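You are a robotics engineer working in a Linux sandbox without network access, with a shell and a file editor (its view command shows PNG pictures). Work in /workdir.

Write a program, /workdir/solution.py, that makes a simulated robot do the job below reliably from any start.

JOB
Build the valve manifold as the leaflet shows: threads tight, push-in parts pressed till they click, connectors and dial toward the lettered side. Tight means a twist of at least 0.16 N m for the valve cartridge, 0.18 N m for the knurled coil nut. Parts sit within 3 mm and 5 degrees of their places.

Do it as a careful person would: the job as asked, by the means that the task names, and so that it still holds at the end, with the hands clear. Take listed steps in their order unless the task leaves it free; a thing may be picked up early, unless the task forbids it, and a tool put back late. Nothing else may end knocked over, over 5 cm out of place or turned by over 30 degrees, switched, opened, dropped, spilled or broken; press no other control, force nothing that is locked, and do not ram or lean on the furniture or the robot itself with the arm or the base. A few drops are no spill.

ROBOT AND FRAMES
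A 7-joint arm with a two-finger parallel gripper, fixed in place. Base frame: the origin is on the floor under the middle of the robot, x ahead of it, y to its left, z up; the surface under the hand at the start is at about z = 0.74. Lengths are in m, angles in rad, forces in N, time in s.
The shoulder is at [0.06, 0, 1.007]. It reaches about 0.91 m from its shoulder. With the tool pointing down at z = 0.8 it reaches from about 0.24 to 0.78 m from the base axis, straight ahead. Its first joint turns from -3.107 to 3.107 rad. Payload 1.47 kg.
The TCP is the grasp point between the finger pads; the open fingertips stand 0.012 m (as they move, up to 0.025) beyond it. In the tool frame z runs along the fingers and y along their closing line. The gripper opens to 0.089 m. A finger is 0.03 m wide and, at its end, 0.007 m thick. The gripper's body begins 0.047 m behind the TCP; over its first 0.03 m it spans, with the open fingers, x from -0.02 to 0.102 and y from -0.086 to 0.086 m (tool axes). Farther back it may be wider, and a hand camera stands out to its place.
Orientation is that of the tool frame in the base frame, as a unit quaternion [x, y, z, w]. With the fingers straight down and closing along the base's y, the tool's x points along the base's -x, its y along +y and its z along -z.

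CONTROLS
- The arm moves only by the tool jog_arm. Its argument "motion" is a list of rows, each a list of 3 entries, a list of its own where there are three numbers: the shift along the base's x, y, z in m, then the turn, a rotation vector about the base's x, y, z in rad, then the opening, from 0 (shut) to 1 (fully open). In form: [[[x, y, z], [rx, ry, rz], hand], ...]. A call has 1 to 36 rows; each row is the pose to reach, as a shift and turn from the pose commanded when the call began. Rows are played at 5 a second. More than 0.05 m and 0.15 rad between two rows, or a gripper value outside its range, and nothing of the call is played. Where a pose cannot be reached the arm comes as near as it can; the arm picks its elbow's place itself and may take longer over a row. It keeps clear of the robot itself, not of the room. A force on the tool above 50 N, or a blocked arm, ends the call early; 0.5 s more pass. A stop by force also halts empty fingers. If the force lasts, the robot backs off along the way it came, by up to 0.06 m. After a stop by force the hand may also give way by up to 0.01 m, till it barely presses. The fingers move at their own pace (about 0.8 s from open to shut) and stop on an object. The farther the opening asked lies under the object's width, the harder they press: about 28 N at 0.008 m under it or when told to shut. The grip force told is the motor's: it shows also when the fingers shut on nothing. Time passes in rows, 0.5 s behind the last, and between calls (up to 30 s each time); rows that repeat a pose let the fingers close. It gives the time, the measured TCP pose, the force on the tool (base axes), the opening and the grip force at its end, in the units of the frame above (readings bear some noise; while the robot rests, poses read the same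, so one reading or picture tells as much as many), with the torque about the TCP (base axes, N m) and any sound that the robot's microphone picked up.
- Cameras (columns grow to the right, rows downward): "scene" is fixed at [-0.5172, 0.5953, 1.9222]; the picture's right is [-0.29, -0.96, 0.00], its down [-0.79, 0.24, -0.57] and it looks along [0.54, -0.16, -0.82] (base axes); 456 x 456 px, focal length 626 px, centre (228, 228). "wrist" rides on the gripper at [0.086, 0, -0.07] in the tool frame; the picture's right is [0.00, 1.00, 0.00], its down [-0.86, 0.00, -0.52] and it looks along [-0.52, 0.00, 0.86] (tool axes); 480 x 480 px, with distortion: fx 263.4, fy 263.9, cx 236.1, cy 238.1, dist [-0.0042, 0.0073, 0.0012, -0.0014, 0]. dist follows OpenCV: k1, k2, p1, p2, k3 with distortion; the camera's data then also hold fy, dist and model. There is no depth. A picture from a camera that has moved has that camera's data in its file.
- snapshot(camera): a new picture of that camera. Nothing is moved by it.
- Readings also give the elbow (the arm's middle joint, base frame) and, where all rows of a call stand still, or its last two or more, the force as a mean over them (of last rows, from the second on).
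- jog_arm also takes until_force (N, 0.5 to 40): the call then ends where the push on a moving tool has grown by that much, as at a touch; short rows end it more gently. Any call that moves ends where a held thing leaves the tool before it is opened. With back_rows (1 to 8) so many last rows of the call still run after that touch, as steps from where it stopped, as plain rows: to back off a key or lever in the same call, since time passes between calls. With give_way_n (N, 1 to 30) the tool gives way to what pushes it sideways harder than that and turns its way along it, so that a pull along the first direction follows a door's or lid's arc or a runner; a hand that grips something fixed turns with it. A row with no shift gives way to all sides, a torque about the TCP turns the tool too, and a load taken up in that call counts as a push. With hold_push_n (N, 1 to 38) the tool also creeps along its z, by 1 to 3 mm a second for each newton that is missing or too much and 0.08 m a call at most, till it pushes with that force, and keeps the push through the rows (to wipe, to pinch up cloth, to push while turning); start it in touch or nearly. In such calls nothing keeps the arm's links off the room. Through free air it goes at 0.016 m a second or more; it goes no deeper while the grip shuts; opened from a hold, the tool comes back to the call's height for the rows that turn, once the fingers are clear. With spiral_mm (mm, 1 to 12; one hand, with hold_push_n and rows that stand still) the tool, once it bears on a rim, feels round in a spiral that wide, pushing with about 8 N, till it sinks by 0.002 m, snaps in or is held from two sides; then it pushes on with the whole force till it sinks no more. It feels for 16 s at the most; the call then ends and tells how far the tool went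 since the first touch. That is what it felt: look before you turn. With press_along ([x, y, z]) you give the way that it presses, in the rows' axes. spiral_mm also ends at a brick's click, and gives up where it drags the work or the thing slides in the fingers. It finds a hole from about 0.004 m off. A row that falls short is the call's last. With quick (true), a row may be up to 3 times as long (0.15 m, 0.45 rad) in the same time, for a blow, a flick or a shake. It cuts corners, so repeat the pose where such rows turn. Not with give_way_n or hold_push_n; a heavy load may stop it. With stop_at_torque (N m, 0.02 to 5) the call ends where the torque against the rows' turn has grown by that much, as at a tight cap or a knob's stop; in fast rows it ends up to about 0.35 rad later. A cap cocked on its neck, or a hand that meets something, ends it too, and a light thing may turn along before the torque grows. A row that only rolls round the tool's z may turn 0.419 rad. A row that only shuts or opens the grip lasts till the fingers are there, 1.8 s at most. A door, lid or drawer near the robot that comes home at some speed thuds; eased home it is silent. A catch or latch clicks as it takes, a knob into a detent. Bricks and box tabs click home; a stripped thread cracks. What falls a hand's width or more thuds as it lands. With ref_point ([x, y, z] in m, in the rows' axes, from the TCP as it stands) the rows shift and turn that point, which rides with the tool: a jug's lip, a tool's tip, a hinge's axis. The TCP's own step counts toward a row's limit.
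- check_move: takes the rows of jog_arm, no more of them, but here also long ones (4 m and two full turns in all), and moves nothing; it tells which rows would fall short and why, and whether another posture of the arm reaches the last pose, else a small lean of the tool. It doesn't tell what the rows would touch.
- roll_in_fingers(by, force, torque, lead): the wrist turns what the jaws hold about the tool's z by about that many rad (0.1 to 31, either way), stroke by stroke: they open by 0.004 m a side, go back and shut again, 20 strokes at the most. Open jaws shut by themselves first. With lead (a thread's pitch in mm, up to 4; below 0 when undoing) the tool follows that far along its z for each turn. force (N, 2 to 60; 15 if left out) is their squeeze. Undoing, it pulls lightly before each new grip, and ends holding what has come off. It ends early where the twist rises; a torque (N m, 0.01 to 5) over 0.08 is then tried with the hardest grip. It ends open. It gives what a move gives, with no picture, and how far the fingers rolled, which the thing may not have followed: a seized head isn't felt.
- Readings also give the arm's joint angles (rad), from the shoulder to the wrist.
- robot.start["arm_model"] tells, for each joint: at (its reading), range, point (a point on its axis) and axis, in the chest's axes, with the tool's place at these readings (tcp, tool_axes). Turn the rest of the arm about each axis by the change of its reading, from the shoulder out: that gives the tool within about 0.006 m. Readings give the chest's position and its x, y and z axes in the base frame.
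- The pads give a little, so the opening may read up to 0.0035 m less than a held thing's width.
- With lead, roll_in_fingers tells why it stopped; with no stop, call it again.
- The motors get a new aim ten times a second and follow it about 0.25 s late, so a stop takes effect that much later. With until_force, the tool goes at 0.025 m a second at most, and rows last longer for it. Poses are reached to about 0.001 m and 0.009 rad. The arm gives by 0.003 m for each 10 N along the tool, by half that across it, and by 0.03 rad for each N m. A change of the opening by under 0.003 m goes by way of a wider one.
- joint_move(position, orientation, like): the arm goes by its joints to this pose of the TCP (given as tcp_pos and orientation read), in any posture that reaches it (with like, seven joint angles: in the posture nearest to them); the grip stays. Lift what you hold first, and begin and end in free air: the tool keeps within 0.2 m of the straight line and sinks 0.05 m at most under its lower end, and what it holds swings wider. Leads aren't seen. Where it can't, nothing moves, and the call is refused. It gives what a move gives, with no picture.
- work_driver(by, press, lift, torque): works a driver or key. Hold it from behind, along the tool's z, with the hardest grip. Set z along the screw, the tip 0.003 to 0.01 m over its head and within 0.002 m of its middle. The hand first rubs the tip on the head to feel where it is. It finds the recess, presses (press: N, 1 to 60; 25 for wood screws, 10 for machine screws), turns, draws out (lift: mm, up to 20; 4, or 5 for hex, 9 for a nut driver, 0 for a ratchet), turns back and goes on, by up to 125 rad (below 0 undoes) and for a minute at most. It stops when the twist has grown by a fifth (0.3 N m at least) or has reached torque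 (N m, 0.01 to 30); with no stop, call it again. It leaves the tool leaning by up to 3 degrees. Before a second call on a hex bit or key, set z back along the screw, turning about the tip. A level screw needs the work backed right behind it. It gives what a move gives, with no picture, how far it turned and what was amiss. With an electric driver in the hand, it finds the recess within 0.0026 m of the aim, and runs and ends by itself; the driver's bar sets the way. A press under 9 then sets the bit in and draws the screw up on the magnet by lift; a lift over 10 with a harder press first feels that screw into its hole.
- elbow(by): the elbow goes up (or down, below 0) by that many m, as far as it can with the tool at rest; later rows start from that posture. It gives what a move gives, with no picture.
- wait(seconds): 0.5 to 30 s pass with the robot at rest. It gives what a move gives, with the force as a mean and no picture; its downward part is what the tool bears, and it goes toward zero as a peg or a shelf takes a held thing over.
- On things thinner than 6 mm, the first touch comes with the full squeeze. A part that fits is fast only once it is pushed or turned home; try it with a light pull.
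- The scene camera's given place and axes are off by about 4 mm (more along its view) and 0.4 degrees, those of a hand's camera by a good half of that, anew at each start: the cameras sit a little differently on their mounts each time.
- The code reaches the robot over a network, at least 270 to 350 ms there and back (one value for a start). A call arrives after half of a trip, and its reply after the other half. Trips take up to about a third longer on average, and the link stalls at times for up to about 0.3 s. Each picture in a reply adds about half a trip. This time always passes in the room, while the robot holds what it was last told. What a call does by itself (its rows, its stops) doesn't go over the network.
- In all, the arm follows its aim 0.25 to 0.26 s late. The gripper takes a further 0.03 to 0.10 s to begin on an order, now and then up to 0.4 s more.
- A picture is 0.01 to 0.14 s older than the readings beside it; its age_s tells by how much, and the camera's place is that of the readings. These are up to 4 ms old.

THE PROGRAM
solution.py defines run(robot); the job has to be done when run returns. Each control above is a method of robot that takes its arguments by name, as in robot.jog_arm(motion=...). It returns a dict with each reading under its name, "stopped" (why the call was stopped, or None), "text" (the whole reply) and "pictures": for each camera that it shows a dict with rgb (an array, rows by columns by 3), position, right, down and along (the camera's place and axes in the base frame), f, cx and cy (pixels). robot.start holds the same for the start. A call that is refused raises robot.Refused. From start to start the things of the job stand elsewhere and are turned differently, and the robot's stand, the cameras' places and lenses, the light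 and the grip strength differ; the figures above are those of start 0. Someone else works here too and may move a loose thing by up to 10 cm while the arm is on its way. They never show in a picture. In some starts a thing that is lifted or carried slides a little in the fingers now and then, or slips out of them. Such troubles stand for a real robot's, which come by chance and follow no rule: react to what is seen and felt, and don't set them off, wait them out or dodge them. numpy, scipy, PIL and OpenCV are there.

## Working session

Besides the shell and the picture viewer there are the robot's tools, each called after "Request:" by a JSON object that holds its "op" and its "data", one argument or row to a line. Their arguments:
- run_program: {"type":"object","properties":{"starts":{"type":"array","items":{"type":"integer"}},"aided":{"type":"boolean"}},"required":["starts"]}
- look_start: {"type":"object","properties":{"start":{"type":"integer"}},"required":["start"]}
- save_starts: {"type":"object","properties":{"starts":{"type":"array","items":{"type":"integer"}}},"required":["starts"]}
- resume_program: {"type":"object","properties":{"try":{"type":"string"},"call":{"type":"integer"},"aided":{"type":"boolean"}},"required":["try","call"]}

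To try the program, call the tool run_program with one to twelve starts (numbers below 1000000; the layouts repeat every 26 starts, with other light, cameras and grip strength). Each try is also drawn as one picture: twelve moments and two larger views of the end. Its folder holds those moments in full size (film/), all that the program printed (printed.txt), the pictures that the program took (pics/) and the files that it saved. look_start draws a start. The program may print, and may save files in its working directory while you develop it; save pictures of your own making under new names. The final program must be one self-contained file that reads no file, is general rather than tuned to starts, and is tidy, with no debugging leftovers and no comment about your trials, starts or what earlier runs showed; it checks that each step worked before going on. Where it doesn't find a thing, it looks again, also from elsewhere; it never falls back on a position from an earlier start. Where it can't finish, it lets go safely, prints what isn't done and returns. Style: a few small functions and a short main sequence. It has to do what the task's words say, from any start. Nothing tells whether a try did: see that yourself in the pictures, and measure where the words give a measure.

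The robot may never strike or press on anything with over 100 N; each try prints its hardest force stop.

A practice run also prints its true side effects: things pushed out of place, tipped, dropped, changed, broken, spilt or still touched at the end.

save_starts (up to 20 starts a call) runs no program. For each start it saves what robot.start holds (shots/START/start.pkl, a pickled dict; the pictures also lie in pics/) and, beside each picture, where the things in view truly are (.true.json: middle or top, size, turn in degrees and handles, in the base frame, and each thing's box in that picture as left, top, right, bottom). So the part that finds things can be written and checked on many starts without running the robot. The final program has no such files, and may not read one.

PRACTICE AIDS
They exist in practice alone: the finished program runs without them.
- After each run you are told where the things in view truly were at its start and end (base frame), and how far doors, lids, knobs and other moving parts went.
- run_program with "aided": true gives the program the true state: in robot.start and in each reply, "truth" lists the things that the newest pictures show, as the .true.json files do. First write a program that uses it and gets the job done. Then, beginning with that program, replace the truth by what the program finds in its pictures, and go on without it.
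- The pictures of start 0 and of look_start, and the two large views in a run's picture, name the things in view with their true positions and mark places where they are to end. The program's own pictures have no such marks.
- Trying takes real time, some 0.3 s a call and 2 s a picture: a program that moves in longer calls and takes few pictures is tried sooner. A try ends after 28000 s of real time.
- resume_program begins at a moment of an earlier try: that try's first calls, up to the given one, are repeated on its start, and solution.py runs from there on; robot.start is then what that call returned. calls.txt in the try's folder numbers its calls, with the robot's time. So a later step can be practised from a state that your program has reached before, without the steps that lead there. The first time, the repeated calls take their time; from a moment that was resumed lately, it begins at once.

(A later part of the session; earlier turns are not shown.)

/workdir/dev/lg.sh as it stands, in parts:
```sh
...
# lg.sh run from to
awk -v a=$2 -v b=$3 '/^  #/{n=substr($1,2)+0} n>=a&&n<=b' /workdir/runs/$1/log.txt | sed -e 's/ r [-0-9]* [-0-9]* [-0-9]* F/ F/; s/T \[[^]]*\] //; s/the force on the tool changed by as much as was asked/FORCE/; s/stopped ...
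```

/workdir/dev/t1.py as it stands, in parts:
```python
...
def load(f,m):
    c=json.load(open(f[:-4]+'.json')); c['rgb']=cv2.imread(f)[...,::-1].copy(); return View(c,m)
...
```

```bash
cd /workdir; ls runs/032_start239; head -5 runs/032_start239/calls.txt; python - <<'EOF'
import re
for run in ('032_start239',):
    L=[l.split() for l in open(f'runs/{run}/calls.txt') if l[0].isdigit()]
    s=''; prev=0
    for l in L:
        t=float(l[1]); c={'jog_arm':'j','joint_move':'B','snapshot':'\n%s P'%l[0],'roll_in_fingers':'ROLL','wait':'W'}[l[3]]
        if 230<int(l[0])<400: s+=f'{c}{t-prev:.0f} '
        prev=t
    print(s)
EOF
grep -h -A75 "^FIT bung" runs/031_start212/log.txt | grep -m1 -B22 "^DONE bung" | sed -e 's/ r [-0-9]* [-0-9]* [-0-9]* F/ F/; s/T \[[^]]*\] //' | cut -c1-220; grep -h "^PROUD\|^DONE\|^FIT\|snap" runs/0[23]*/log.txt | awk '/^FIT/{s=""} /snap/{s=s" snap"} /^PROUD/{s=s" "$2} /^DONE bung/{print s}' | sort | uniq -c | sort -rn
```

```text
calls.txt
film
film.png
pics
printed.txt
solution.py
1 0.2 s snapshot
2 2.8 s joint_move
3 5.3 s joint_move
4 5.6 s snapshot
5 8.7 s joint_move
j1 B2 
233 P0 j2 j1 j3 j2 j1 j3 j1 j1 j1 j1 B3 j1 j1 
247 P0 j1 j1 B3 j1 j1 
253 P0 j2 j1 j1 B1 j1 j2 
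260 P0 j4 j1 j2 j2 j1 B2 
267 P0 j1 j1 j2 j2 j1 j1 j1 j1 j1 j2 j2 j2 j1 j2 B3 j2 j1 
285 P0 j1 j1 B3 j1 j1 
291 P0 j2 j1 j1 B4 j1 j2 
298 P0 j3 j1 j2 j2 j2 j2 j1 B2 
307 P0 j2 j2 j2 j1 j2 j11 j1 j1 j2 B3 j1 
319 P0 j2 B6 j1 
323 P0 j2 j1 B4 j2 
328 P0 j4 j1 j2 j1 j2 j2 j1 
336 P0 j2 j1 j2 j2 j1 j1 j2 B3 j1 
346 P0 j1 B6 j1 
350 P0 j2 j1 B4 j2 
355 P0 j4 j1 j2 j1 j1 j2 B2 
363 P0 j2 j1 j2 j1 j2 j2 j1 j1 j2 B3 j1 j1 
376 P0 j2 j1 B6 j1 j2 
382 P0 j2 j2 j1 B3 j1 j2 
389 P0 j4 j1 j2 j1 j1 j2 j1 B2 
398 P0 j2 
  #272  609.5 jog<grip<close_on<pick [0.5806, -0.04, 0.7773] e 0.9 0.4 -0.2 F [-0.15, 0.03, 0.1] w 0.0208 27.8  
  #273  611.2 jog<feel_to<pick<fetch [0.5803, -0.0402, 0.7921] e 0.6 0.2 -0.4 F [-0.4, 0.4, -1.0] w 0.0208 27.2  
  #274  613.0 jog<go<through<travel [0.5787, -0.0379, 0.9293] e -1.0 2.5 -0.7 F [-0.5, 0.4, -0.2] w 0.0208 27.7  
  #275  614.8 bend<go<swing<travel [0.4371, 0.0298, 0.9315] e 0.0 0.1 -0.5 F [0.0, -0.4, 0.0] w 0.0208 27.8  
  #276 picture look<look_over<look_at_block<follow_block
BLOCK moved 0.1 0.0 0.14 block(0.4851 0.0295 0.761 yaw -90 tilt 0) 
  #277  616.8 jog<go<through<travel [0.4527, -0.0178, 0.9309] e 0.8 -1.4 0.9 F [-0.6, -0.4, -0.5] w 0.0208 27.4  
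  #278  618.2 jog<go<through<travel [0.4509, -0.0168, 0.8595] e -1.0 -0.4 0.2 F [-0.2, -0.6, -0.2] w 0.0208 28.0  
  #279 picture fit
  #280  621.1 jog<feel_to<feel_in<fit [0.452, -0.0166, 0.8234] e 0.1 -0.2 0.1 F [0.9, 0.3, -0.9] w 0.0208 27.1  
  #281  622.5 jog<feel_to<feel_in<fit [0.4517, -0.0159, 0.8184] e -0.1 0.4 8.9 F [-0.7, 0.2, -0.3] w 0.0208 27.7 stopped in row 3: the force on the tool changed by as much as was asked 
  #282  624.3 jog<feel_to<feel_in<fit [0.4517, -0.0159, 0.8152] e 0.0 0.0 5.7 F [1.1, -0.1, -3.9] w 0.0208 27.8 stopped in row 5: the force on the tool changed by as much as was asked 
  #283  625.5 jog<grip<press_home<fit [0.4518, -0.0159, 0.8163] e 0.1 0.0 1.1 F [0.23, 0.36, -1.03] w 0.0356 0.0  
  #284  626.9 jog<go<rise<press_home [0.4512, -0.017, 0.8357] e -0.5 -1.1 0.5 F [-0.4, -0.3, -0.2] w 0.0356 0.0  
  #285  628.2 jog<go<rise<standing_proud [0.452, -0.0163, 0.8405] e 0.8 0.7 0.0 F [1.3, 0.3, 1.0] w 0.0356 0.1  
  #286  629.6 jog<grip<standing_proud<press_home [0.4519, -0.0164, 0.8403] e -0.1 -0.1 -0.2 F [-0.27, -0.06, 0.02] w 0.0 22.8  
  #287  630.9 jog<go<standing_proud<press_home [0.4517, -0.0162, 0.8356] e 0.6 0.2 0.1 F [0.6, -1.1, -0.1] w 0.0 23.1  
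  #288  632.7 jog<feel_to<standing_proud<press_home [0.4513, -0.0168, 0.8268] e 0.2 -0.4 11.3 F [0.4, 0.0, -0.2] w 0.0 23.0 stopped in row 5: the force on the tool changed by as much as was asked 
  #289  635.1 jog<push<standing_proud<press_home [0.4511, -0.0167, 0.821] e 0.0 0.0 0.0 F [-3.94, 0.11, 16.32] w 0.0 22.0  {'heard': 'snap'}
  #290  637.6 jog<push<standing_proud<press_home [0.4468, -0.0164, 0.821] e 0.0 0.0 0.0 F [0.93, 0.04, 3.71] w 0.0 23.1  
  #291  639.0 jog<go<rise<standing_proud [0.4461, -0.0157, 0.852] e -0.7 0.7 1.0 F [-1.0, 1.0, 0.2] w 0.0 22.1  
PROUD 0.5
DONE bung 3 cpu 0.8
     21  snap 0.5
      9  snap 0.4
      7  snap 0.6
      6  snap
      3  snap 0.7
      3  snap 0.3
      1  snap 4.5
      1  snap 4.3
```

View /workdir/runs/032_start239/film.png

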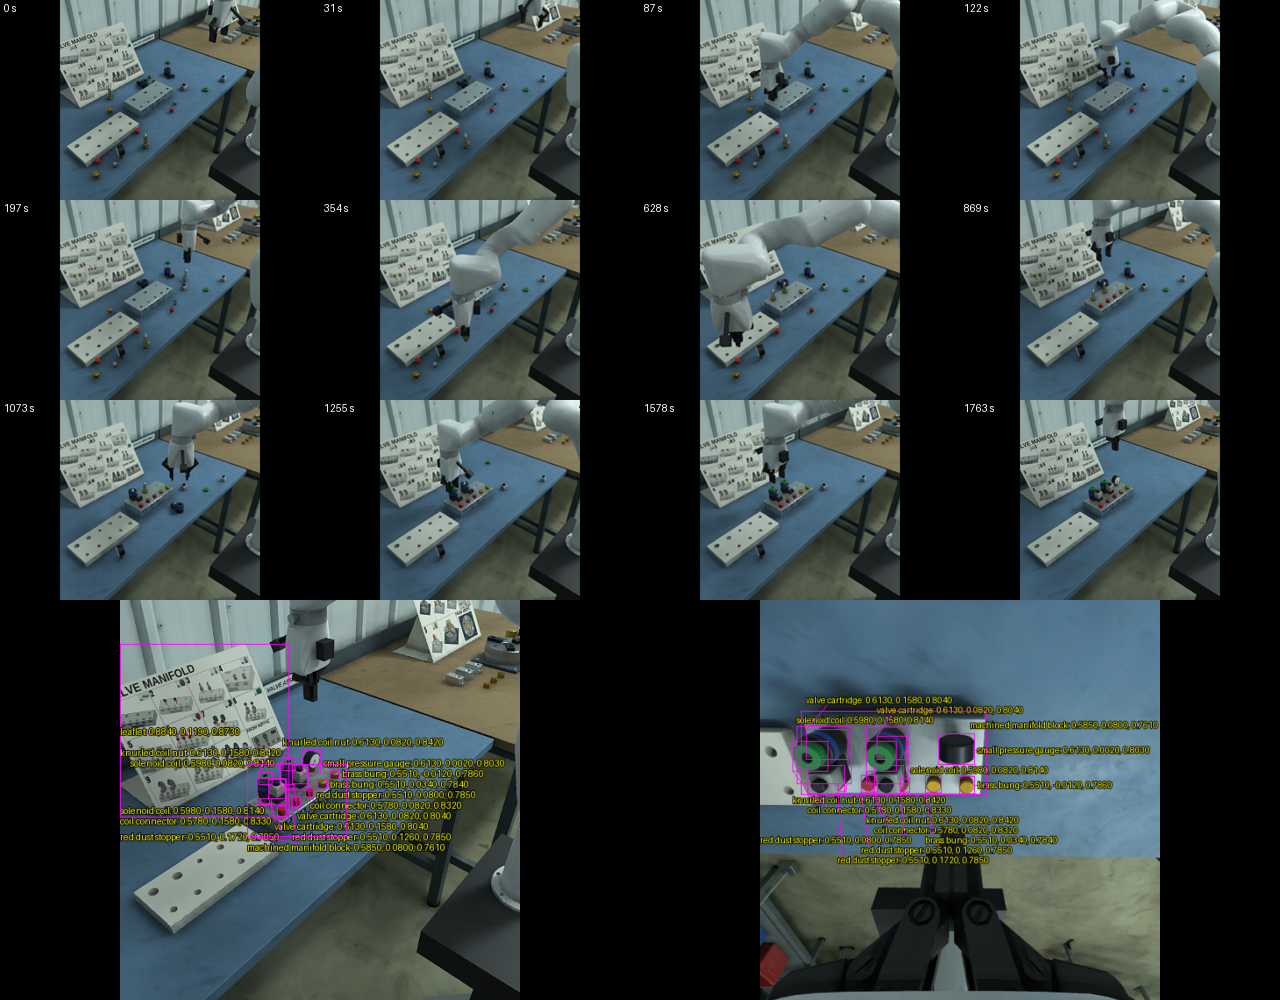

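```bash
cd /workdir; python - <<'EOF'
import re,glob,collections
stat=collections.defaultdict(list)
for f in sorted(glob.glob('runs/0[123]*/log.txt')):
    for blk in re.findall(r'^FIT (\w+) (\d)\n((?:(?!^FIT).*\n)*?)^DONE',open(f).read(),re.M):
        kind,bore,body=blk; Ls=body.split('\n'); sn=[i for i,l in enumerate(Ls) if 'snap' in l]
        if not sn: continue
        l=Ls[sn[0]]; who=l.split()[2].split('<')[:3]; pr=re.findall(r'PROUD (\S+)',body)
        stat[kind,'<'.join(who),len(sn)].append(f.split('/')[1][:3])
        if int(f[5:8])>=20 and kind=='bung' and (not pr or float(pr[-1])>1):
            print(f,bore,pr)
            for m in Ls[sn[0]-1:sn[0]+3]: print('    ',re.sub(r' r \S+ \S+ \S+ F| T \[[^]]*\]|the force on the tool changed by as much as was asked',' ',m)[:260])
for k,v in sorted(stat.items()): print(k,len(v),sorted(set(v)))
EOF
```

```text
runs/020_start105/log.txt 3 []
       #234  585.0 jog<feel_to<feel_in<fit [0.4364, 0.3428, 0.8159] e 1.3 0.4 6.0  [2.2, 1.5, -4.1]  w 0.0206 27.8 stopped in row 3:   
       #235  587.7 jog<feel_to<sink<feel_in [0.4365, 0.3433, 0.8099] e 0.1 0.5 10.0  [-4.4, -5.2, 14.5]  w 0.0204 27.9  {'heard': 'snap'}
       #236  589.4 jog<grip<press_home<fit [0.4365, 0.3433, 0.8099] e 0.1 0.5 10.0  [-0.12, -0.25, -0.09]  w 0.0357 0.1  
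     
runs/020_start105/log.txt 4 []
       #262  639.1 jog<feel_to<sink<feel_in [0.4699, 0.3112, 0.8129] e 0.1 0.1 12.4  [-3.3, -2.5, 17.1]  w 0.0207 28.0  
       #263  647.2 jog<feel_in<fit [0.4692, 0.3107, 0.8098] e 0.0 0.0 0.0  [1.02, 2.28, 7.48]  w 0.0207 28.5 stopped in row 4: it sank and bears again, or is held from two sides {'the tool went since the first touch': [-0.001, -0.0003, -0.0031], 'heard': 'snap'}
       #264  648.5 jog<grip<press_home<fit [0.4691, 0.3107, 0.8097] e -0.1 0.0 -0.1  [0.09, 0.12, 0.12]  w 0.0355 0.0  
     
runs/020_start110/log.txt 3 []
       #255  606.2 jog<feel_to<feel_in<fit [0.3652, 0.3431, 0.8199] e -0.7 -0.4 9.4  [0.8, -0.4, -0.9]  w 0.0206 27.0 stopped in row 3:   
       #256  609.0 jog<feel_to<sink<feel_in [0.3661, 0.3437, 0.8103] e 0.9 0.6 9.8  [-2.5, -5.1, 17.5]  w 0.0206 27.2  {'heard': 'snap'}
       #257  610.6 jog<grip<press_home<fit [0.366, 0.3436, 0.8102] e 0.8 0.5 9.7  [0.14, -0.11, 0.08]  w 0.0355 0.1  
     
runs/020_start112/log.txt 3 []
       #286  677.8 jog<feel_to<feel_in<fit [0.403, 0.3093, 0.8155] e 0.5 -0.4 5.7  [1.9, 0.5, -3.6]  w 0.0208 28.0 stopped in row 3:   
       #287  680.2 jog<feel_to<sink<feel_in [0.4037, 0.3104, 0.8092] e 0.7 1.1 9.4  [-3.6, -5.0, 16.3]  w 0.0208 28.0  {'heard': 'snap'}
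       #288  681.9 jog<grip<press_home<fit [0.4037, 0.3104, 0.8093] e 0.7 1.1 9.5  [-0.18, -0.26, -0.02]  w 0.0355 0.0  
     
runs/020_start128/log.txt 3 ['4.5']
       #253  606.8 jog<grip<standing_proud<press_home [0.3654, 0.3432, 0.8432] e 0.1 0.4 2.7  [0.12, 0.35, 0.05]  w 0.0 19.3  
       #254  610.1 jog<feel_to<standing_proud<press_home [0.3653, 0.3429, 0.825] e -0.2 0.9 20.5  [0.2, 0.2, -0.1]  w 0.0 19.0 stopped in row 13:   {'heard': 'snap'}
       #255  611.4 jog<go<rise<standing_proud [0.3657, 0.3421, 0.8448] e 0.4 -0.8 -0.2  [0.2, 0.8, -1.0]  w 0.0 19.6  
     PROUD 4.5
runs/020_start128/log.txt 4 ['4.3']
       #283  663.3 jog<grip<standing_proud<press_home [0.3988, 0.3102, 0.8412] e 0.9 0.0 0.7  [0.13, 0.13, 0.06]  w 0.0 18.8  
       #284  666.5 jog<feel_to<standing_proud<press_home [0.3989, 0.3103, 0.8248] e 1.1 0.8 20.3  [0.2, 0.2, 0.3]  w 0.0 19.6 stopped in row 12:   {'heard': 'snap'}
       #285  667.7 jog<go<rise<standing_proud [0.3976, 0.3102, 0.8444] e -1.3 -0.1 -0.4  [-0.5, -0.7, -1.0]  w 0.0 19.9  
     PROUD 4.3
runs/023_start130/log.txt 3 []
       #382  914.0 jog<feel_to<feel_in<fit [0.3305, 0.3782, 0.819] e 0.0 0.1 8.8  [-0.2, -0.5, 0.5]  w 0.0203 28.2 stopped in row 4:   
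       #383  928.4 jog<feel_in<fit [0.3305, 0.3791, 0.8141] e 0.0 0.0 0.0  [0.32, -0.5, 7.18]  w 0.0203 28.0 stopped in row 4: it sank and bears again, or is held from two sides {'the tool went since the first touch': [0.0, 0.0012, -0.0048], 'heard': 'snap'}
       #384  929.7 jog<grip<press_home<fit [0.3305, 0.3791, 0.8141] e 0.0 0.0 0.0  [0.17, -0.13, -0.22]  w 0.0357 0.1  
       #385  931.1 jog<go<rise<press_home [0.3319, 0.3793, 0.8344] e 1.4 0.2 0.3  [-0.1, -0.2, 0.6]  w 0.0357 0.0  
runs/025_start109/log.txt 3 []
       #54  114.9 jog<feel_to<feel_in<fit [0.5514, 0.0343, 0.8164] e 0.0 0.1 7.2  [-0.7, -0.8, -0.8]  w 0.0208 25.5 stopped in row 4:   
       #55  131.1 jog<feel_in<fit [0.5519, 0.0345, 0.8107] e 0.0 0.0 0.0  [-0.52, -0.73, 7.2]  w 0.0201 26.0 stopped in row 4: it sank and bears again, or is held from two sides {'the tool went since the first touch': [0.0003, 0.0003, -0.0054], 'heard': 'snap'}
       #56  132.6 jog<grip<press_home<fit [0.5523, 0.0346, 0.811] e 0.4 0.1 0.3  [-0.17, 0.19, -0.56]  w 0.0354 0.0  
       #57  134.1 jog<go<rise<press_home [0.5516, 0.0346, 0.8309] e -0.3 0.1 0.2  [-0.4, 0.5, -0.1]  w 0.0354 0.1  
('bung', 'jog<feel_in<fit', 1) 10 ['015', '020', '023', '025']
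('bung', 'jog<feel_to<sink', 1) 4 ['018', '020']
('bung', 'jog<feel_to<standing_proud', 1) 9 ['018', '020', '027']
('bung', 'jog<push<standing_proud', 1) 39 ['025', '026', '027', '030', '031']
('connector', 'jog<feel_in<fit', 1) 5 ['015', '025', '026', '030']
('connector', 'jog<feel_to<sink', 1) 8 ['020']
('connector', 'jog<push<press_home', 1) 32 ['025', '026', '027', '030', '031']
('gauge', 'jog<feel_in<fit', 1) 6 ['015', '026', '030', '031']
('gauge', 'jog<feel_to<feel_in', 1) 3 ['025', '026']
('gauge', 'jog<feel_to<sink', 1) 3 ['020']
('gauge', 'jog<push<press_home', 1) 9 ['025', '026', '027', '030', '031']
('stopper', 'jog<feel_in<fit', 1) 3 ['026', '031']
('stopper', 'jog<feel_to<feel_in', 1) 41 ['015', '018', '020', '025', '026', '027', '030', '031']
('stopper', 'jog<feel_to<sink', 1) 9 ['018', '020']
('stopper', 'jog<feel_to<standing_proud', 1) 1 ['015']
('stopper', 'jog<push<press_home', 1) 23 ['026', '027', '030', '031']
```

```bash
cd /workdir; cat > dev/calls.py <<'EOF'
import sys,json,glob,os
run,lo,hi=sys.argv[1],int(sys.argv[2]),int(sys.argv[3])
L=[l.split() for l in open(f'runs/{run}/calls.txt') if l[0].isdigit()]
files=iter(sorted(glob.glob(f'runs/{run}/pics/*.png'),key=lambda f:int(os.path.basename(f).split('_')[0]))[2:])
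s=''; prev=0
for l in L:
    t=float(l[1]); c={'jog_arm':'j','joint_move':'B','roll_in_fingers':'ROLL','wait':'W'}.get(l[3])
    if c is None:
        f=next(files); p=json.load(open(f[:-4]+'.json'))['position']; c='\n#%s pic %s (%.2f %.2f %.2f) '%(l[0],os.path.basename(f).split('_')[0],*p)
    else: c+=f'{t-prev:.0f} '
    if lo<=int(l[0])<=hi: s+=c
    prev=t
print(s)
EOF
python dev/calls.py 032_start251 540 1000
```

```text
ROLL19 j1 j1 ROLL59 j1 j1 ROLL55 j1 j1 j1 j2 j1 j2 j2 
#554 pic 608 (0.45 0.43 1.00) j1 j1 j2 j3 j1 j1 j2 B4 j1 
#564 pic 618 (0.49 0.08 0.93) j2 B3 j1 
#568 pic 622 (0.60 0.13 0.93) j2 j1 B2 j2 
#573 pic 627 (0.59 0.20 0.90) j4 j1 j2 j1 j1 j2 B2 
#581 pic 635 (0.46 0.43 1.00) j2 j1 j3 j2 j2 B2 j2 j3 j1 j2 j1 B2 B2 
#595 pic 650 (-0.02 0.65 1.09) j2 
#597 pic 652 (0.08 0.64 1.09) B2 
#599 pic 654 (0.21 0.60 1.09) B2 
#601 pic 656 (0.32 0.48 1.09) B2 
#603 pic 658 (0.44 0.37 1.09) B2 
#605 pic 660 (0.56 0.25 1.09) B2 
#607 pic 662 (0.60 0.12 1.09) B10 
#609 pic 664 (0.45 0.43 1.00) j1 j2 j1 j3 j1 j1 j2 B3 j1 
#619 pic 674 (0.49 0.08 0.93) j1 B3 j1 
#623 pic 678 (0.60 0.14 0.93) j3 j1 B3 B3 j2 
#629 pic 685 (0.54 0.13 0.93) j4 j2 B3 B2 
#634 pic 690 (-0.01 0.66 1.09) j2 
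#636 pic 692 (0.08 0.64 1.09) B1 
#638 pic 694 (0.21 0.60 1.09) B2 
#640 pic 696 (0.32 0.48 1.09) B2 
#642 pic 698 (0.44 0.36 1.09) B2 
#644 pic 700 (0.55 0.24 1.09) B2 
#646 pic 702 (0.59 0.11 1.09) B8 
#648 pic 704 (0.45 0.42 1.00) j2 j1 j1 j3 j1 j1 j2 B3 j2 
#658 pic 714 (0.52 0.08 0.93) j2 B3 j2 
#662 pic 718 (0.60 0.17 0.93) j7 j1 B4 j2 
#667 pic 724 (0.44 0.20 0.90) j4 j1 j2 j1 j2 j2 B4 j2 j4 j1 j2 j2 B3 j1 
#682 pic 739 (0.61 0.10 0.93) j1 B3 j1 
#686 pic 743 (0.66 0.21 0.93) j6 j1 B4 j2 
#691 pic 748 (0.50 0.22 0.90) j4 j1 j2 j2 B4 j2 j3 j1 j2 j1 B3 j1 
#704 pic 762 (0.61 0.10 0.93) j1 B3 j1 
#708 pic 766 (0.66 0.22 0.93) j6 j2 B4 j2 
#713 pic 771 (0.50 0.21 0.90) j3 j1 j2 j2 B4 j2 j4 j1 j2 j1 B2 j1 
#726 pic 784 (0.61 0.10 0.93) j2 B3 j1 
#730 pic 788 (0.66 0.21 0.93) j7 j2 B4 j2 
#735 pic 793 (0.50 0.21 0.90) j4 j2 j2 j2 B4 j2 j3 j1 j2 j1 B2 j1 
#748 pic 807 (0.61 0.10 0.93) j2 B3 j2 
#752 pic 811 (0.66 0.21 0.93) j6 j1 B4 j2 
#757 pic 816 (0.51 0.22 0.90) j4 j1 j2 j2 B4 j2 j4 j1 j2 j1 B3 j1 
#770 pic 829 (0.61 0.10 0.93) j1 B3 j2 
#774 pic 833 (0.66 0.21 0.93) j7 j1 B4 j2 
#779 pic 838 (0.50 0.22 0.90) j4 j1 j2 j2 B4 j2 j3 j1 j2 j1 B2 B2 
#792 pic 852 (-0.01 0.66 1.09) j2 
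#794 pic 854 (0.09 0.64 1.09) B2 
#796 pic 856 (0.21 0.60 1.09) B2 
#798 pic 858 (0.32 0.48 1.09) B2 
#800 pic 860 (0.44 0.36 1.09) B2 
#802 pic 862 (0.55 0.24 1.09) B2 
#804 pic 864 (0.59 0.12 1.09) B8 
#806 pic 866 (0.45 0.42 1.00) j2 j1 j2 j3 j1 j1 j2 B4 j1 
#816 pic 876 (0.53 0.11 0.93) j2 B3 j1 
#820 pic 880 (0.65 0.13 0.93) j6 j1 B2 j2 
#825 pic 885 (0.61 0.10 0.90) j3 j1 j2 j2 B4 j2 j4 j1 j2 j1 B5 j1 
#838 pic 899 (0.53 0.11 0.93) j1 B3 j1 
#842 pic 903 (0.65 0.13 0.93) j6 j1 B2 j2 
#847 pic 908 (0.62 0.11 0.90) j3 j1 j2 j2 B3 j2 j4 j1 j2 j1 B4 j1 
#860 pic 921 (0.53 0.11 0.93) j1 B3 j2 
#864 pic 925 (0.65 0.13 0.93) j7 j1 B2 j2 
#869 pic 930 (0.62 0.11 0.90) j4 j2 j2 j2 B4 j2 j3 j1 j2 j1 B5 j1 
#882 pic 944 (0.53 0.11 0.93) j2 B3 j1 
#886 pic 948 (0.65 0.13 0.93) j7 j1 B2 j2 
#891 pic 953 (0.62 0.11 0.90) j4 j1 j2 j2 B3 j2 j3 j1 j2 j2 B4 j1 
#904 pic 966 (0.53 0.11 0.93) j2 B3 j1 
#908 pic 970 (0.65 0.13 0.93) j7 j1 B2 j2 
#913 pic 975 (0.62 0.11 0.90) j4 j1 j2 j2 B2 W2 B2 B2 
#922 pic 984 (-0.01 0.66 1.09) j2 
#924 pic 986 (0.09 0.64 1.09) B2 
#926 pic 989 (0.21 0.60 1.09) B2 
#928 pic 991 (0.32 0.48 1.09) B2 
#930 pic 993 (0.44 0.36 1.09) B2 
#932 pic 995 (0.55 0.24 1.09) B1 
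#934 pic 997 (0.59 0.12 1.09) B8 
#936 pic 999 (0.45 0.42 1.00) j1 j1 j2 j3 j1 j1 j1 B2 j1 
#946 pic 1009 (0.62 0.10 0.93) j1 B3 j1 
#950 pic 1013 (0.66 0.22 0.93) j2 j1 B2 j2 
#955 pic 1018 (0.60 0.27 0.90) j4 j1 j2 j2 B2 
#961 pic 1024 (0.45 0.42 1.00) j2 j1 j2 j1 ROLL19 j1 j1 ROLL60 j1 j1 ROLL55 j1 j1 j1 j2 j2 j1 j1 
#980 pic 1044 (0.45 0.42 1.00) j2 j1 j2 j3 j1 j1 j1 B4 j1 
#990 pic 1054 (0.40 0.14 0.94) j1 B3 j1 
#994 pic 1058 (0.52 0.13 0.94) j2 j1 B2 j2 
#999 pic 1063 (0.54 0.21 0.90) j4 
```

```bash
cd /workdir; cmp solution.py dev/core.py && echo same; wc -l solution.py; ls runs | tail -12; cat dev/raw.py; cat dev/mk.sh
```

```text
same
1361 solution.py
031_start189
031_start212
032_start235
032_start239
032_start240
032_start242
032_start244
032_start246
032_start247
032_start251
032_start253
032_start257
exec(open('/workdir/dev/rec.py').read())
np.set_printoptions(precision=3,suppress=True,linewidth=200)
CAM=pose([.086,0,-.07],Rotation.from_matrix(np.transpose([[0,1,0],[-.857,0,-.515],[-.515,0,.857]])).as_matrix())
def numbers(run): return sorted(int(os.path.basename(f).split('_')[0]) for f in glob.glob(f'runs/{run}/pics/*_wrist.png'))
def raw(run,n,opening=FULL_OPEN,mount=np.zeros(6)):
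    f=f'runs/{run}/pics/{n:03d}_wrist'; p=json.load(open(f+'.json')); p['rgb']=cv2.imread(f+'.png')[...,::-1].copy()
    t=View(p).told@np.linalg.inv(CAM)
    return Sight(p,dict(tcp_pos=t[:3,3],orientation=Rotation.from_matrix(t[:3,:3]).as_quat(),opening=opening),mount)
def surveyed(run):
    ns=numbers(run)[1:]; k=next(i for i,n in enumerate(ns) if match_bores(dark_spots(raw(run,n))) is not None)
    sights=[raw(run,n) for n in ns[k+1:k+11]]; block=match_bores(dark_spots(sights[1]))
    cell=Cell(None); cell.find_block=lambda:block; it=iter(sights); cell.look_at_block=lambda *a:next(it); cell.sweep=lambda *a:list(it)
    cell.survey(); return cell
def desc(t): return t and '%s(%.4f %.4f %.3f yaw %.0f tilt %.0f)'%(t.kind,*t.middle,np.degrees(yaw_of(t.frame)),np.degrees(np.arccos(np.clip(t.frame[2,2],-1,1))))
#!/bin/bash
cd /workdir; cat dev/[a-d]_*.py dev/[f-z]_*.py > dev/core.py; cat dev/core.py dev/log.py "$@" > solution.py
```

```bash
cd /workdir; cat dev/g_cell.py dev/h_job.py
```

```text
# ---------------------------------------------------------------- knowing the bench

class Cell:
    """What is known of the bench and the things on it."""

    def __init__(self, arm):
        self.arm, self.mount = arm, np.zeros(6)
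        self.outline, self.block, self.edges, self.held = np.zeros((0, 3)), None, None, None
        self.furniture, self.loose, self.fitted = [], [], []
        self.bias = 0.0             # turns looks and grasps, so that what fails twice is tried in another way

    def things(self, *but):
        return [thing for thing in self.furniture + self.loose + self.fitted if thing not in but]

    def planner(self, *but):
        return Planner(self.arm, self.things(*but), self.bias)

    def look(self, tool):
        self.arm.travel(tool)
        return Sight(self.arm.picture(), self.arm.reply, self.mount)

    def look_closely(self, tool):
        return self.look(tool).kept_to(self.outline)

    def look_over(self, point, yaw):
        """A sight with the fingers pointing down at this point, or at the nearest one in reach."""
        for inward in sorted(np.arange(-0.1, 0.4, 0.02), key=abs):
            tool = pose(point - inward * heading(bearing(point)), hand_axes(yaw))
            if reach_of(tool[:3, 3]) < 0.6 and self.arm.posture(tool) is not None:
                return self.look(tool)
        raise Trouble("a place is out of reach")

    def look_at_block(self, block, turn=0.0):
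        """A sight of the block's top, from over its far side if there is no turn."""
        return self.look_over(apply(block, (0, 0.031 - 0.045 * np.cos(turn), 0.15)), yaw_of(block) + np.pi / 2 + turn)

    def find_block(self):
        """The block's rough pose, from looks along the bench that begin at its middle."""
        scene = View(self.arm.picture("scene"))
        blue = scene.on_plane(np.argwhere(bench_pixels(log_shades(scene.rgb)))[:, ::-1], BENCH)
        middle = bearing(blue[distance(blue, SHOULDER) < 0.85].mean(0))
        for radius, turn in itertools.product((0.5, 0.59, 0.36), (0, 0.4, -0.4, 0.8, -0.8, 1.2, -1.2)):
            sight = self.look_over(around_robot(radius, middle + turn, 1.03), middle + turn)
            if (block := match_bores(dark_spots(sight))) is not None:
                return block
        raise Trouble("the block is not found")

    def sweep(self, block, radius=None):
        """Sights of the whole bench, from along a line through the block or from an arc round the robot."""
        if radius is None:
            return [self.look_over(apply(block, (x, 0.02, 0.24)), yaw_of(block) + np.pi)
                    for x in np.linspace(-0.54, 0.45, 7)]
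        turns = yaw_of(block) + np.pi / 2 + np.linspace(-1.0, 0.8, 8)
        return [self.look_over(around_robot(radius, turn, 1.03), turn - np.pi / 2) for turn in turns]

    def survey(self):
        """Measures the block's pose and the camera's mounting, and finds all things on the bench."""
        block = self.find_block()
        sights = [self.look_at_block(block, turn) for turn in (-np.pi / 2, 0, np.pi / 2)] + self.sweep(block)
        block, self.mount, error = calibrate(sights, block)
        if error > 0.4:
            raise Trouble("the views of the block do not agree")
        self.block, self.outline = Thing("block", block), bench_outline(sights[3:], self.outline)
        self.edges = edge_offsets(sights[1], block, 0.0025)[0]
        sights = [sight.kept_to(self.outline) for sight in sights]
        self.furniture = [self.block] + discover(sights, [self.block], ("rack", "leaflet"), SHOULDER, 1.0, least=0.006)
        self.loose = discover(sights, self.furniture, PARTS, SHOULDER, 0.95)

    def follow_block(self):
        """Looks where the block is now, and takes the fitted parts along; gives the move that it has made."""
        start = self.block.frame
        for _ in range(3):
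            sight = self.look_at_block(self.block.frame).kept_to(self.outline)
            frame = follow_edges(sight, self.block.frame, self.edges)
            block = refit(self.block, [sight], self.furniture[1:], 0.032) if frame is None else Thing("block", frame)
            if block is None:
                raise Trouble("the block is not found")
            move = block.frame @ np.linalg.inv(self.block.frame)
            self.fitted = [Thing(thing.kind, move @ thing.frame) for thing in self.fitted]
            self.block = self.furniture[0] = block
            if frame is not None:
                break
        return self.block.frame @ np.linalg.inv(start)

    def add(self, found, former):
        """Notes loose things. A nut's ends look alike, so it is taken to lie the same way round as formerly."""
        for thing in found:
            nuts = [old for old in former if old.kind == thing.kind == "nut"]
            old = min(nuts, key=lambda nut: distance(nut.middle, thing.middle), default=thing)
            reverse = distance(old.middle, thing.middle) < 0.06 and old.frame[:3, 2] @ thing.frame[:3, 2] < -0.5
            self.loose.append(thing.turned_over() if reverse else thing)

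    def search(self, radius=None):
        """Looks the bench over anew, and the tops of the block and the rack."""
        sights = self.sweep(self.block.frame, radius)
        self.outline, self.loose, former = bench_outline(sights, self.outline), [], self.loose
        sights = [sight.kept_to(self.outline) for sight in sights]
        for support in [None] + [thing for thing in self.furniture if thing.kind != "leaflet"]:
            self.add(discover(sights, self.things(), PARTS, SHOULDER, 0.95, support=support), former)

    def inspect(self, thing):
        """Renews what is known around a loose thing by close looks from two sides; gives those sights."""
        planner, level = self.planner(), thing.skin()[:, 2].min()
        walls = np.vstack([other.skin() for other in self.furniture if other.kind != "leaflet"])
        x, y, _ = thing.middle - walls[distance(walls, thing.middle).argmin()]
        side = np.arctan2(y, x) + 0.6 * np.sin(self.bias)
        tools = [planner.look_pose(thing.middle, side + turn) for turn in (-0.8, 0.8)]
        sights = [self.look_closely(tool) for tool in tools if tool is not None]
        for index, other in enumerate(self.loose):
            if distance(other.middle, thing.middle) < 0.15:
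                self.loose[index] = other is not thing and refit(other, sights, self.things(other)) or other
        self.loose.remove(thing)
        support = next((other for other in self.furniture if abs(other.skin()[:, 2].max() - level) < 0.003), None)
        self.add(discover(sights, self.things(), PARTS, thing.middle, 0.13, support=support), [thing])
        return sights

    def find(self, kind):
        """A loose part of this kind that has just been seen from close by, and the sights of it."""
        searches = [0.59, 0.44, 0.3, None]
        for _ in range(12):
            while not (parts := [thing for thing in self.loose if thing.kind == kind]):
                if not searches:
                    raise DeadEnd(f"no {kind} is found")
                self.search(searches.pop(0))
            guess = min(parts, key=lambda part: distance(part.middle, self.block.middle) + (not part.upright))
            sights = self.inspect(guess)
            for part in self.loose:
                if part.kind == kind and part not in parts and distance(part.middle, guess.middle) < 0.015:
                    return part, sights
        raise Trouble(f"no {kind} is seen well")


# ---------------------------------------------------------------- handling parts

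def close_on(arm, plan):
    """Shuts the fingers on a part; one that wedges askew reads too wide, and is gripped anew with the hand turned."""
    for turn in (0.12, -0.24, 0.12):
        if (width := arm.grip(0)) < plan.width + 0.0014:
            return width
        arm.grip(plan.opening)
        arm.jog(pose(arm.aim[:3, 3], spin(UP * turn) @ arm.aim[:3, :3]), rest=1)
    raise Trouble("the part does not sit square in the fingers")


def pick(cell, plan, sights):
    """Takes a part by the plan; what the cell notes as held has the grasp as it came out."""
    arm, thing = cell.arm, plan.thing
    arm.grip(plan.opening)
    sight, others = cell.look_closely(moved(plan.grasp, UP * 0.06)), cell.things(thing)
    seen = refit(thing, [sight], others)
    if not seen or distance(seen.middle, thing.middle) > 0.003 + thing.shape.radius / 12:
        raise Trouble("the part is no longer where it was")
    grasp = moved(plan.grasp, (refit(thing, sights + [sight], others, 0.0008) or seen).middle - thing.middle)
    if arm.feel_to(grasp) > 0.003:
        raise Trouble("something is in the way of the fingers")
    width = close_on(arm, plan)
    error = (arm.tool[:3, 3] - grasp[:3, 3]) @ grasp[:3, :3] * [1, 0, 1]     # the fingers centre it along their y
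    if width < 0.68 * plan.width or arm.feel_to(moved(grasp, UP * 0.015), force=12) < -0.005:
        arm.grip(plan.opening)
        raise Trouble("the part does not come with the fingers")
    arm.load, cell.held = width, plan._replace(grasp=plan.grasp @ pose(error))
    cell.loose.remove(thing)
    for tool in cell.planner().way_inland(plan, arm.aim, cell.outline):
        arm.go(tool)


def tool_for(cell, frame):
    """The tool's pose that brings the held part into this one."""
    return frame @ np.linalg.inv(cell.held.thing.frame) @ cell.held.grasp


def put_down(cell, frame):
    """Sets the held part down on the bench in this pose."""
    arm, tool = cell.arm, tool_for(cell, frame)
    arm.travel(moved(tool, UP * 0.06))
    arm.feel_to(moved(tool, -UP * 0.001), force=3)
    arm.grip(cell.held.opening)
    cell.loose.append(Thing(cell.held.thing.kind, frame))
    arm.rise(0.06)


def drag(cell, part):
    """Draws a part out of a tight place, with the shut fingertips resting on it."""
    arm, (start, end) = cell.arm, cell.planner(part).drag(part)
    arm.travel(moved(start, UP * 0.05))
    arm.grip(0)
    arm.feel_to(moved(start, -UP * 0.004), force=2)
    arm.jog(moved(arm.aim, (end - start)[:3, 3]), 0.004, hold_push_n=3, press_along=(-UP).tolist())
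    arm.rise(0.05)


def make_ready(cell, part, sights):
    """Stands the part up at a free spot; if the fingers cannot get at it, moves a neighbour or drags the part out."""
    near = [thing for thing in cell.loose if distance(thing.middle, part.middle) < 0.1]
    for thing in sorted(near, key=lambda other: distance(other.middle, part.middle)):
        if plan := cell.planner(thing).rearrange(thing, cell.outline):
            pick(cell, plan, sights)
            return put_down(cell, plan.goal)
        if thing is part and not cell.planner(*near).rearrange(part, cell.outline):
            break
    drag(cell, part)


def fetch(cell, step, seats):
    """Takes a part so that it can be brought to one of the seats."""
    for _ in range(6):
        part, sights = cell.find(step.kind)
        if part.upright and (plan := cell.planner(part).move(part, seats, step)):
            return pick(cell, plan, sights)
        make_ready(cell, part, sights)
    raise Trouble(f"no {step.kind} can be taken")


# ---------------------------------------------------------------- fitting parts

def feel_in(arm, step, seat):
    """Lowers the held part lightly into its place, going on from where a rim leads it; feels round where it sticks."""
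    near = moved(seat, UP * (step.mouth - step.seat + 0.004))
    arm.clicked, spirals = False, [3, 4]
    arm.feel_to(near, force=4)
    arm.feel_to(moved(seat, (near - arm.tool)[:3, 3] * [1, 1, 0]), force=4)
    while not arm.clicked and (left := arm.above(seat)) > step.slack:
        if arm.feel_to(pose(arm.tool[:3, 3] - UP * left, arm.aim[:3, :3]), 6, 0.002) > max(step.slack, left - 0.0007):
            if not spirals:
                raise Trouble(f"the {step.kind} does not go in")
            arm.jog(arm.aim, rest=3, hold_push_n=8, spiral_mm=spirals.pop(0))


def upright(tool):
    return hand_axes(yaw_of(tool) + np.pi)


def standing_proud(arm, part, push=0):
    """Touches or presses a fitted part's top with the shut fingers; tells how far it then stands too high."""
    top = pose((*part.frame[:2, 3], part.skin()[:, 2].max() + tip_reach(0)), upright(arm.aim))
    arm.rise(top[2, 3] + 0.02 - arm.aim[2, 3])
    arm.grip(0)
    arm.go(moved(top, UP * 0.015), rest=1)
    if arm.feel_to(moved(top, -UP * 0.005), 3, 0.003) < 0.002:
        raise Trouble(f"the {part.kind} has fallen off")
    if push:
        arm.push(push)
    height = arm.above(top)
    arm.rise(0.03)
    return height


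def drop_in(cell, step, part, seat):
    """Lets the part fall down its bore, and feels that it is gone."""
    arm = cell.arm
    arm.grip(cell.held.opening)
    arm.go(moved(seat, UP * 0.0035), rest=1)
    if (width := arm.grip(0)) > 0.005:
        arm.load = width
        raise Trouble(f"the {step.kind} sticks in the bore's mouth")


def press_home(cell, step, part, seat):
    """Pushes the part in till it clicks: in the grip if that holds firmly enough, or else on its top."""
    arm = cell.arm
    arm.load = 0.0
    if step.push and not arm.clicked:
        arm.push(step.push)
    arm.grip(cell.held.opening)
    arm.rise(0.02)
    heights = [standing_proud(arm, part, push) for push in (22, 30, 38) if not arm.clicked]
    if not arm.clicked and heights[-1] > 0.001:
        raise DeadEnd(f"the {step.kind} does not click home")


def tighten(arm, step, part):
    """Starts the thread and screws the part down by its hexagon or knurl; tells whether it is tight and down."""
    arm.roll(6, 0.08)
    for _ in range(6):
        arm.grip(0.042)
        arm.go(pose(apply(part.frame, UP * (step.wrench + tip_reach(0.027))), upright(arm.aim)), step=0.01)
        why = arm.roll(25, step.torque)
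        slip = re.search(r"about ([\d.]+) N m", why)
        if ("rose to the torque" in why or slip and float(slip[1]) >= 0.22) and standing_proud(arm, part) < 0.0015:
            return True
    return False


def screw_home(cell, step, part, seat):
    """Screws the part tight; if its thread does not take, lifts it off again."""
    arm = cell.arm
    if arm.above(seat) > 0.002:
        if tighten(arm, step, part):
            return
        arm.grip(0.042)
        arm.go(pose(seat[:3, 3], upright(arm.aim)), step=0.01)
        width = arm.grip(0)
        if width < 0.005 or arm.feel_to(moved(arm.aim, UP * 0.025), force=12) < -0.005:
            arm.grip(0.042)
            raise DeadEnd(f"the {step.kind} does not get tight")
        arm.load = width
    if step.kind == "nut":      # it takes from one end only
        cell.held = cell.held._replace(thing=cell.held.thing.turned_over())
    raise Trouble(f"the thread of the {step.kind} does not take")


def slide_on(cell, step, part, seat):
    cell.arm.grip(cell.held.opening)


def square_up(cell, coil):
    """Turns a coil on its stem till it is square to the block, by gripping the flats of its terminal."""
    arm, tool = cell.arm, pose(apply(coil, (0.035, 0, 0.006 + tip_reach(0.028))), hand_axes(yaw_of(coil) + np.pi))
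    arm.travel(moved(tool, UP * 0.06))
    arm.grip(0.046)
    width = arm.feel_to(tool) < 0.003 and arm.grip(0)
    arm.grip(0.046)
    if abs(width - 0.028) > 0.002:
        raise Trouble("the coil does not sit square")


# A step's heights are those of the part's foot over the block's top: where it first meets its place (mouth) and
# where it ends or is let go (seat). It is in once it is within slack of that. The fingertips stand at tips over
# the foot to carry the part, and at wrench to screw it.
Step = namedtuple("Step", "kind bores finish tips mouth seat slack yaws aside push torque wrench",
                  defaults=(TURNS, 0, 0, 0, 0))
FRONT = -np.pi / 2
STEPS = (
    Step("strainer", (5, 6), drop_in, 0.009, 0, -0.007, 0.002),
    Step("cartridge", (5, 6), screw_home, 0.032, 0, -0.016, 0.013, torque=0.4, wrench=0.0225),
    Step("poppet", (3, 4), drop_in, 0.011, 0, -0.009, 0.002),
    Step("bung", (3, 4), press_home, 0.0125, 0, -0.0098, 0.007),
    Step("stopper", (0, 1, 2), press_home, 0.0115, 0, -0.009, 0.006, push=12),
    Step("coil", (5, 6), slide_on, 0.020, 0.060, 0.012, 0.018, [FRONT]),
    Step("nut", (5, 6), screw_home, 0.003, 0.060, 0.0525, 0.012, torque=0.3, wrench=0.007),
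    Step("connector", (5, 6), press_home, 0.008, 0.042, 0.0325, 0.006, [FRONT, -FRONT], -0.0345, push=15),
    Step("gauge", (7,), press_home, 0.034, 0, -0.012, 0.008, [FRONT], push=15),
)


def fit(cell, step, bore):
    """Fetches a part and fits it at this bore."""
    arm, (x, y, _) = cell.arm, BORES[bore]
    if step.kind in ("nut", "connector"):
        cell.follow_block()
        square_up(cell, cell.block.frame @ flat_pose(x, y, 0.012, FRONT))
    fetch(cell, step, [cell.block.frame @ flat_pose(x, y + step.aside, step.seat, yaw) for yaw in step.yaws])
    part = Thing(step.kind, cell.follow_block() @ cell.held.goal)
    seat = tool_for(cell, part.frame)
    arm.travel(moved(seat, UP * (step.mouth - step.seat + 0.04)))
    feel_in(arm, step, seat)
    step.finish(cell, step, part, seat)
    if step.finish is not drop_in:
        cell.fitted.append(part)


def recover(cell):
    """Puts back what is held and looks the bench over."""
    if cell.arm.load:
        put_down(cell, cell.held.thing.frame)
    if cell.furniture:
        cell.search()


def withdraw(cell):
    """Puts back what is held and takes the hand away."""
    if cell.arm.load:
        put_down(cell, cell.held.thing.frame)
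    cell.arm.rise(max(0.0, 1.0 - cell.arm.aim[2, 3]))


def persist(cell, subject, action, *arguments):
    """Does the action, and tries it again after trouble; tells whether it got done."""
    for attempt in range(12):
        cell.bias = 2.4 * max(attempt - 1, 0)
        try:
            if attempt:
                recover(cell)
            action(cell, *arguments)
            return True
        except (Trouble, DeadEnd, cell.arm.robot.Refused) as trouble:
            print(f"Trouble with the {subject}: {trouble}.")
            if isinstance(trouble, DeadEnd):
                break
    return False


def run(robot):
    cell, to_do = Cell(Arm(robot)), [(step, bore) for step in STEPS for bore in step.bores]
    if persist(cell, "survey", Cell.survey):
        while to_do and persist(cell, to_do[0][0].kind, fit, *to_do[0]):
            to_do.pop(0)
    persist(cell, "withdrawal", withdraw)
    print("Not fitted: " + ", ".join(step.kind for step, _ in to_do) if to_do else "The manifold is built.")
```

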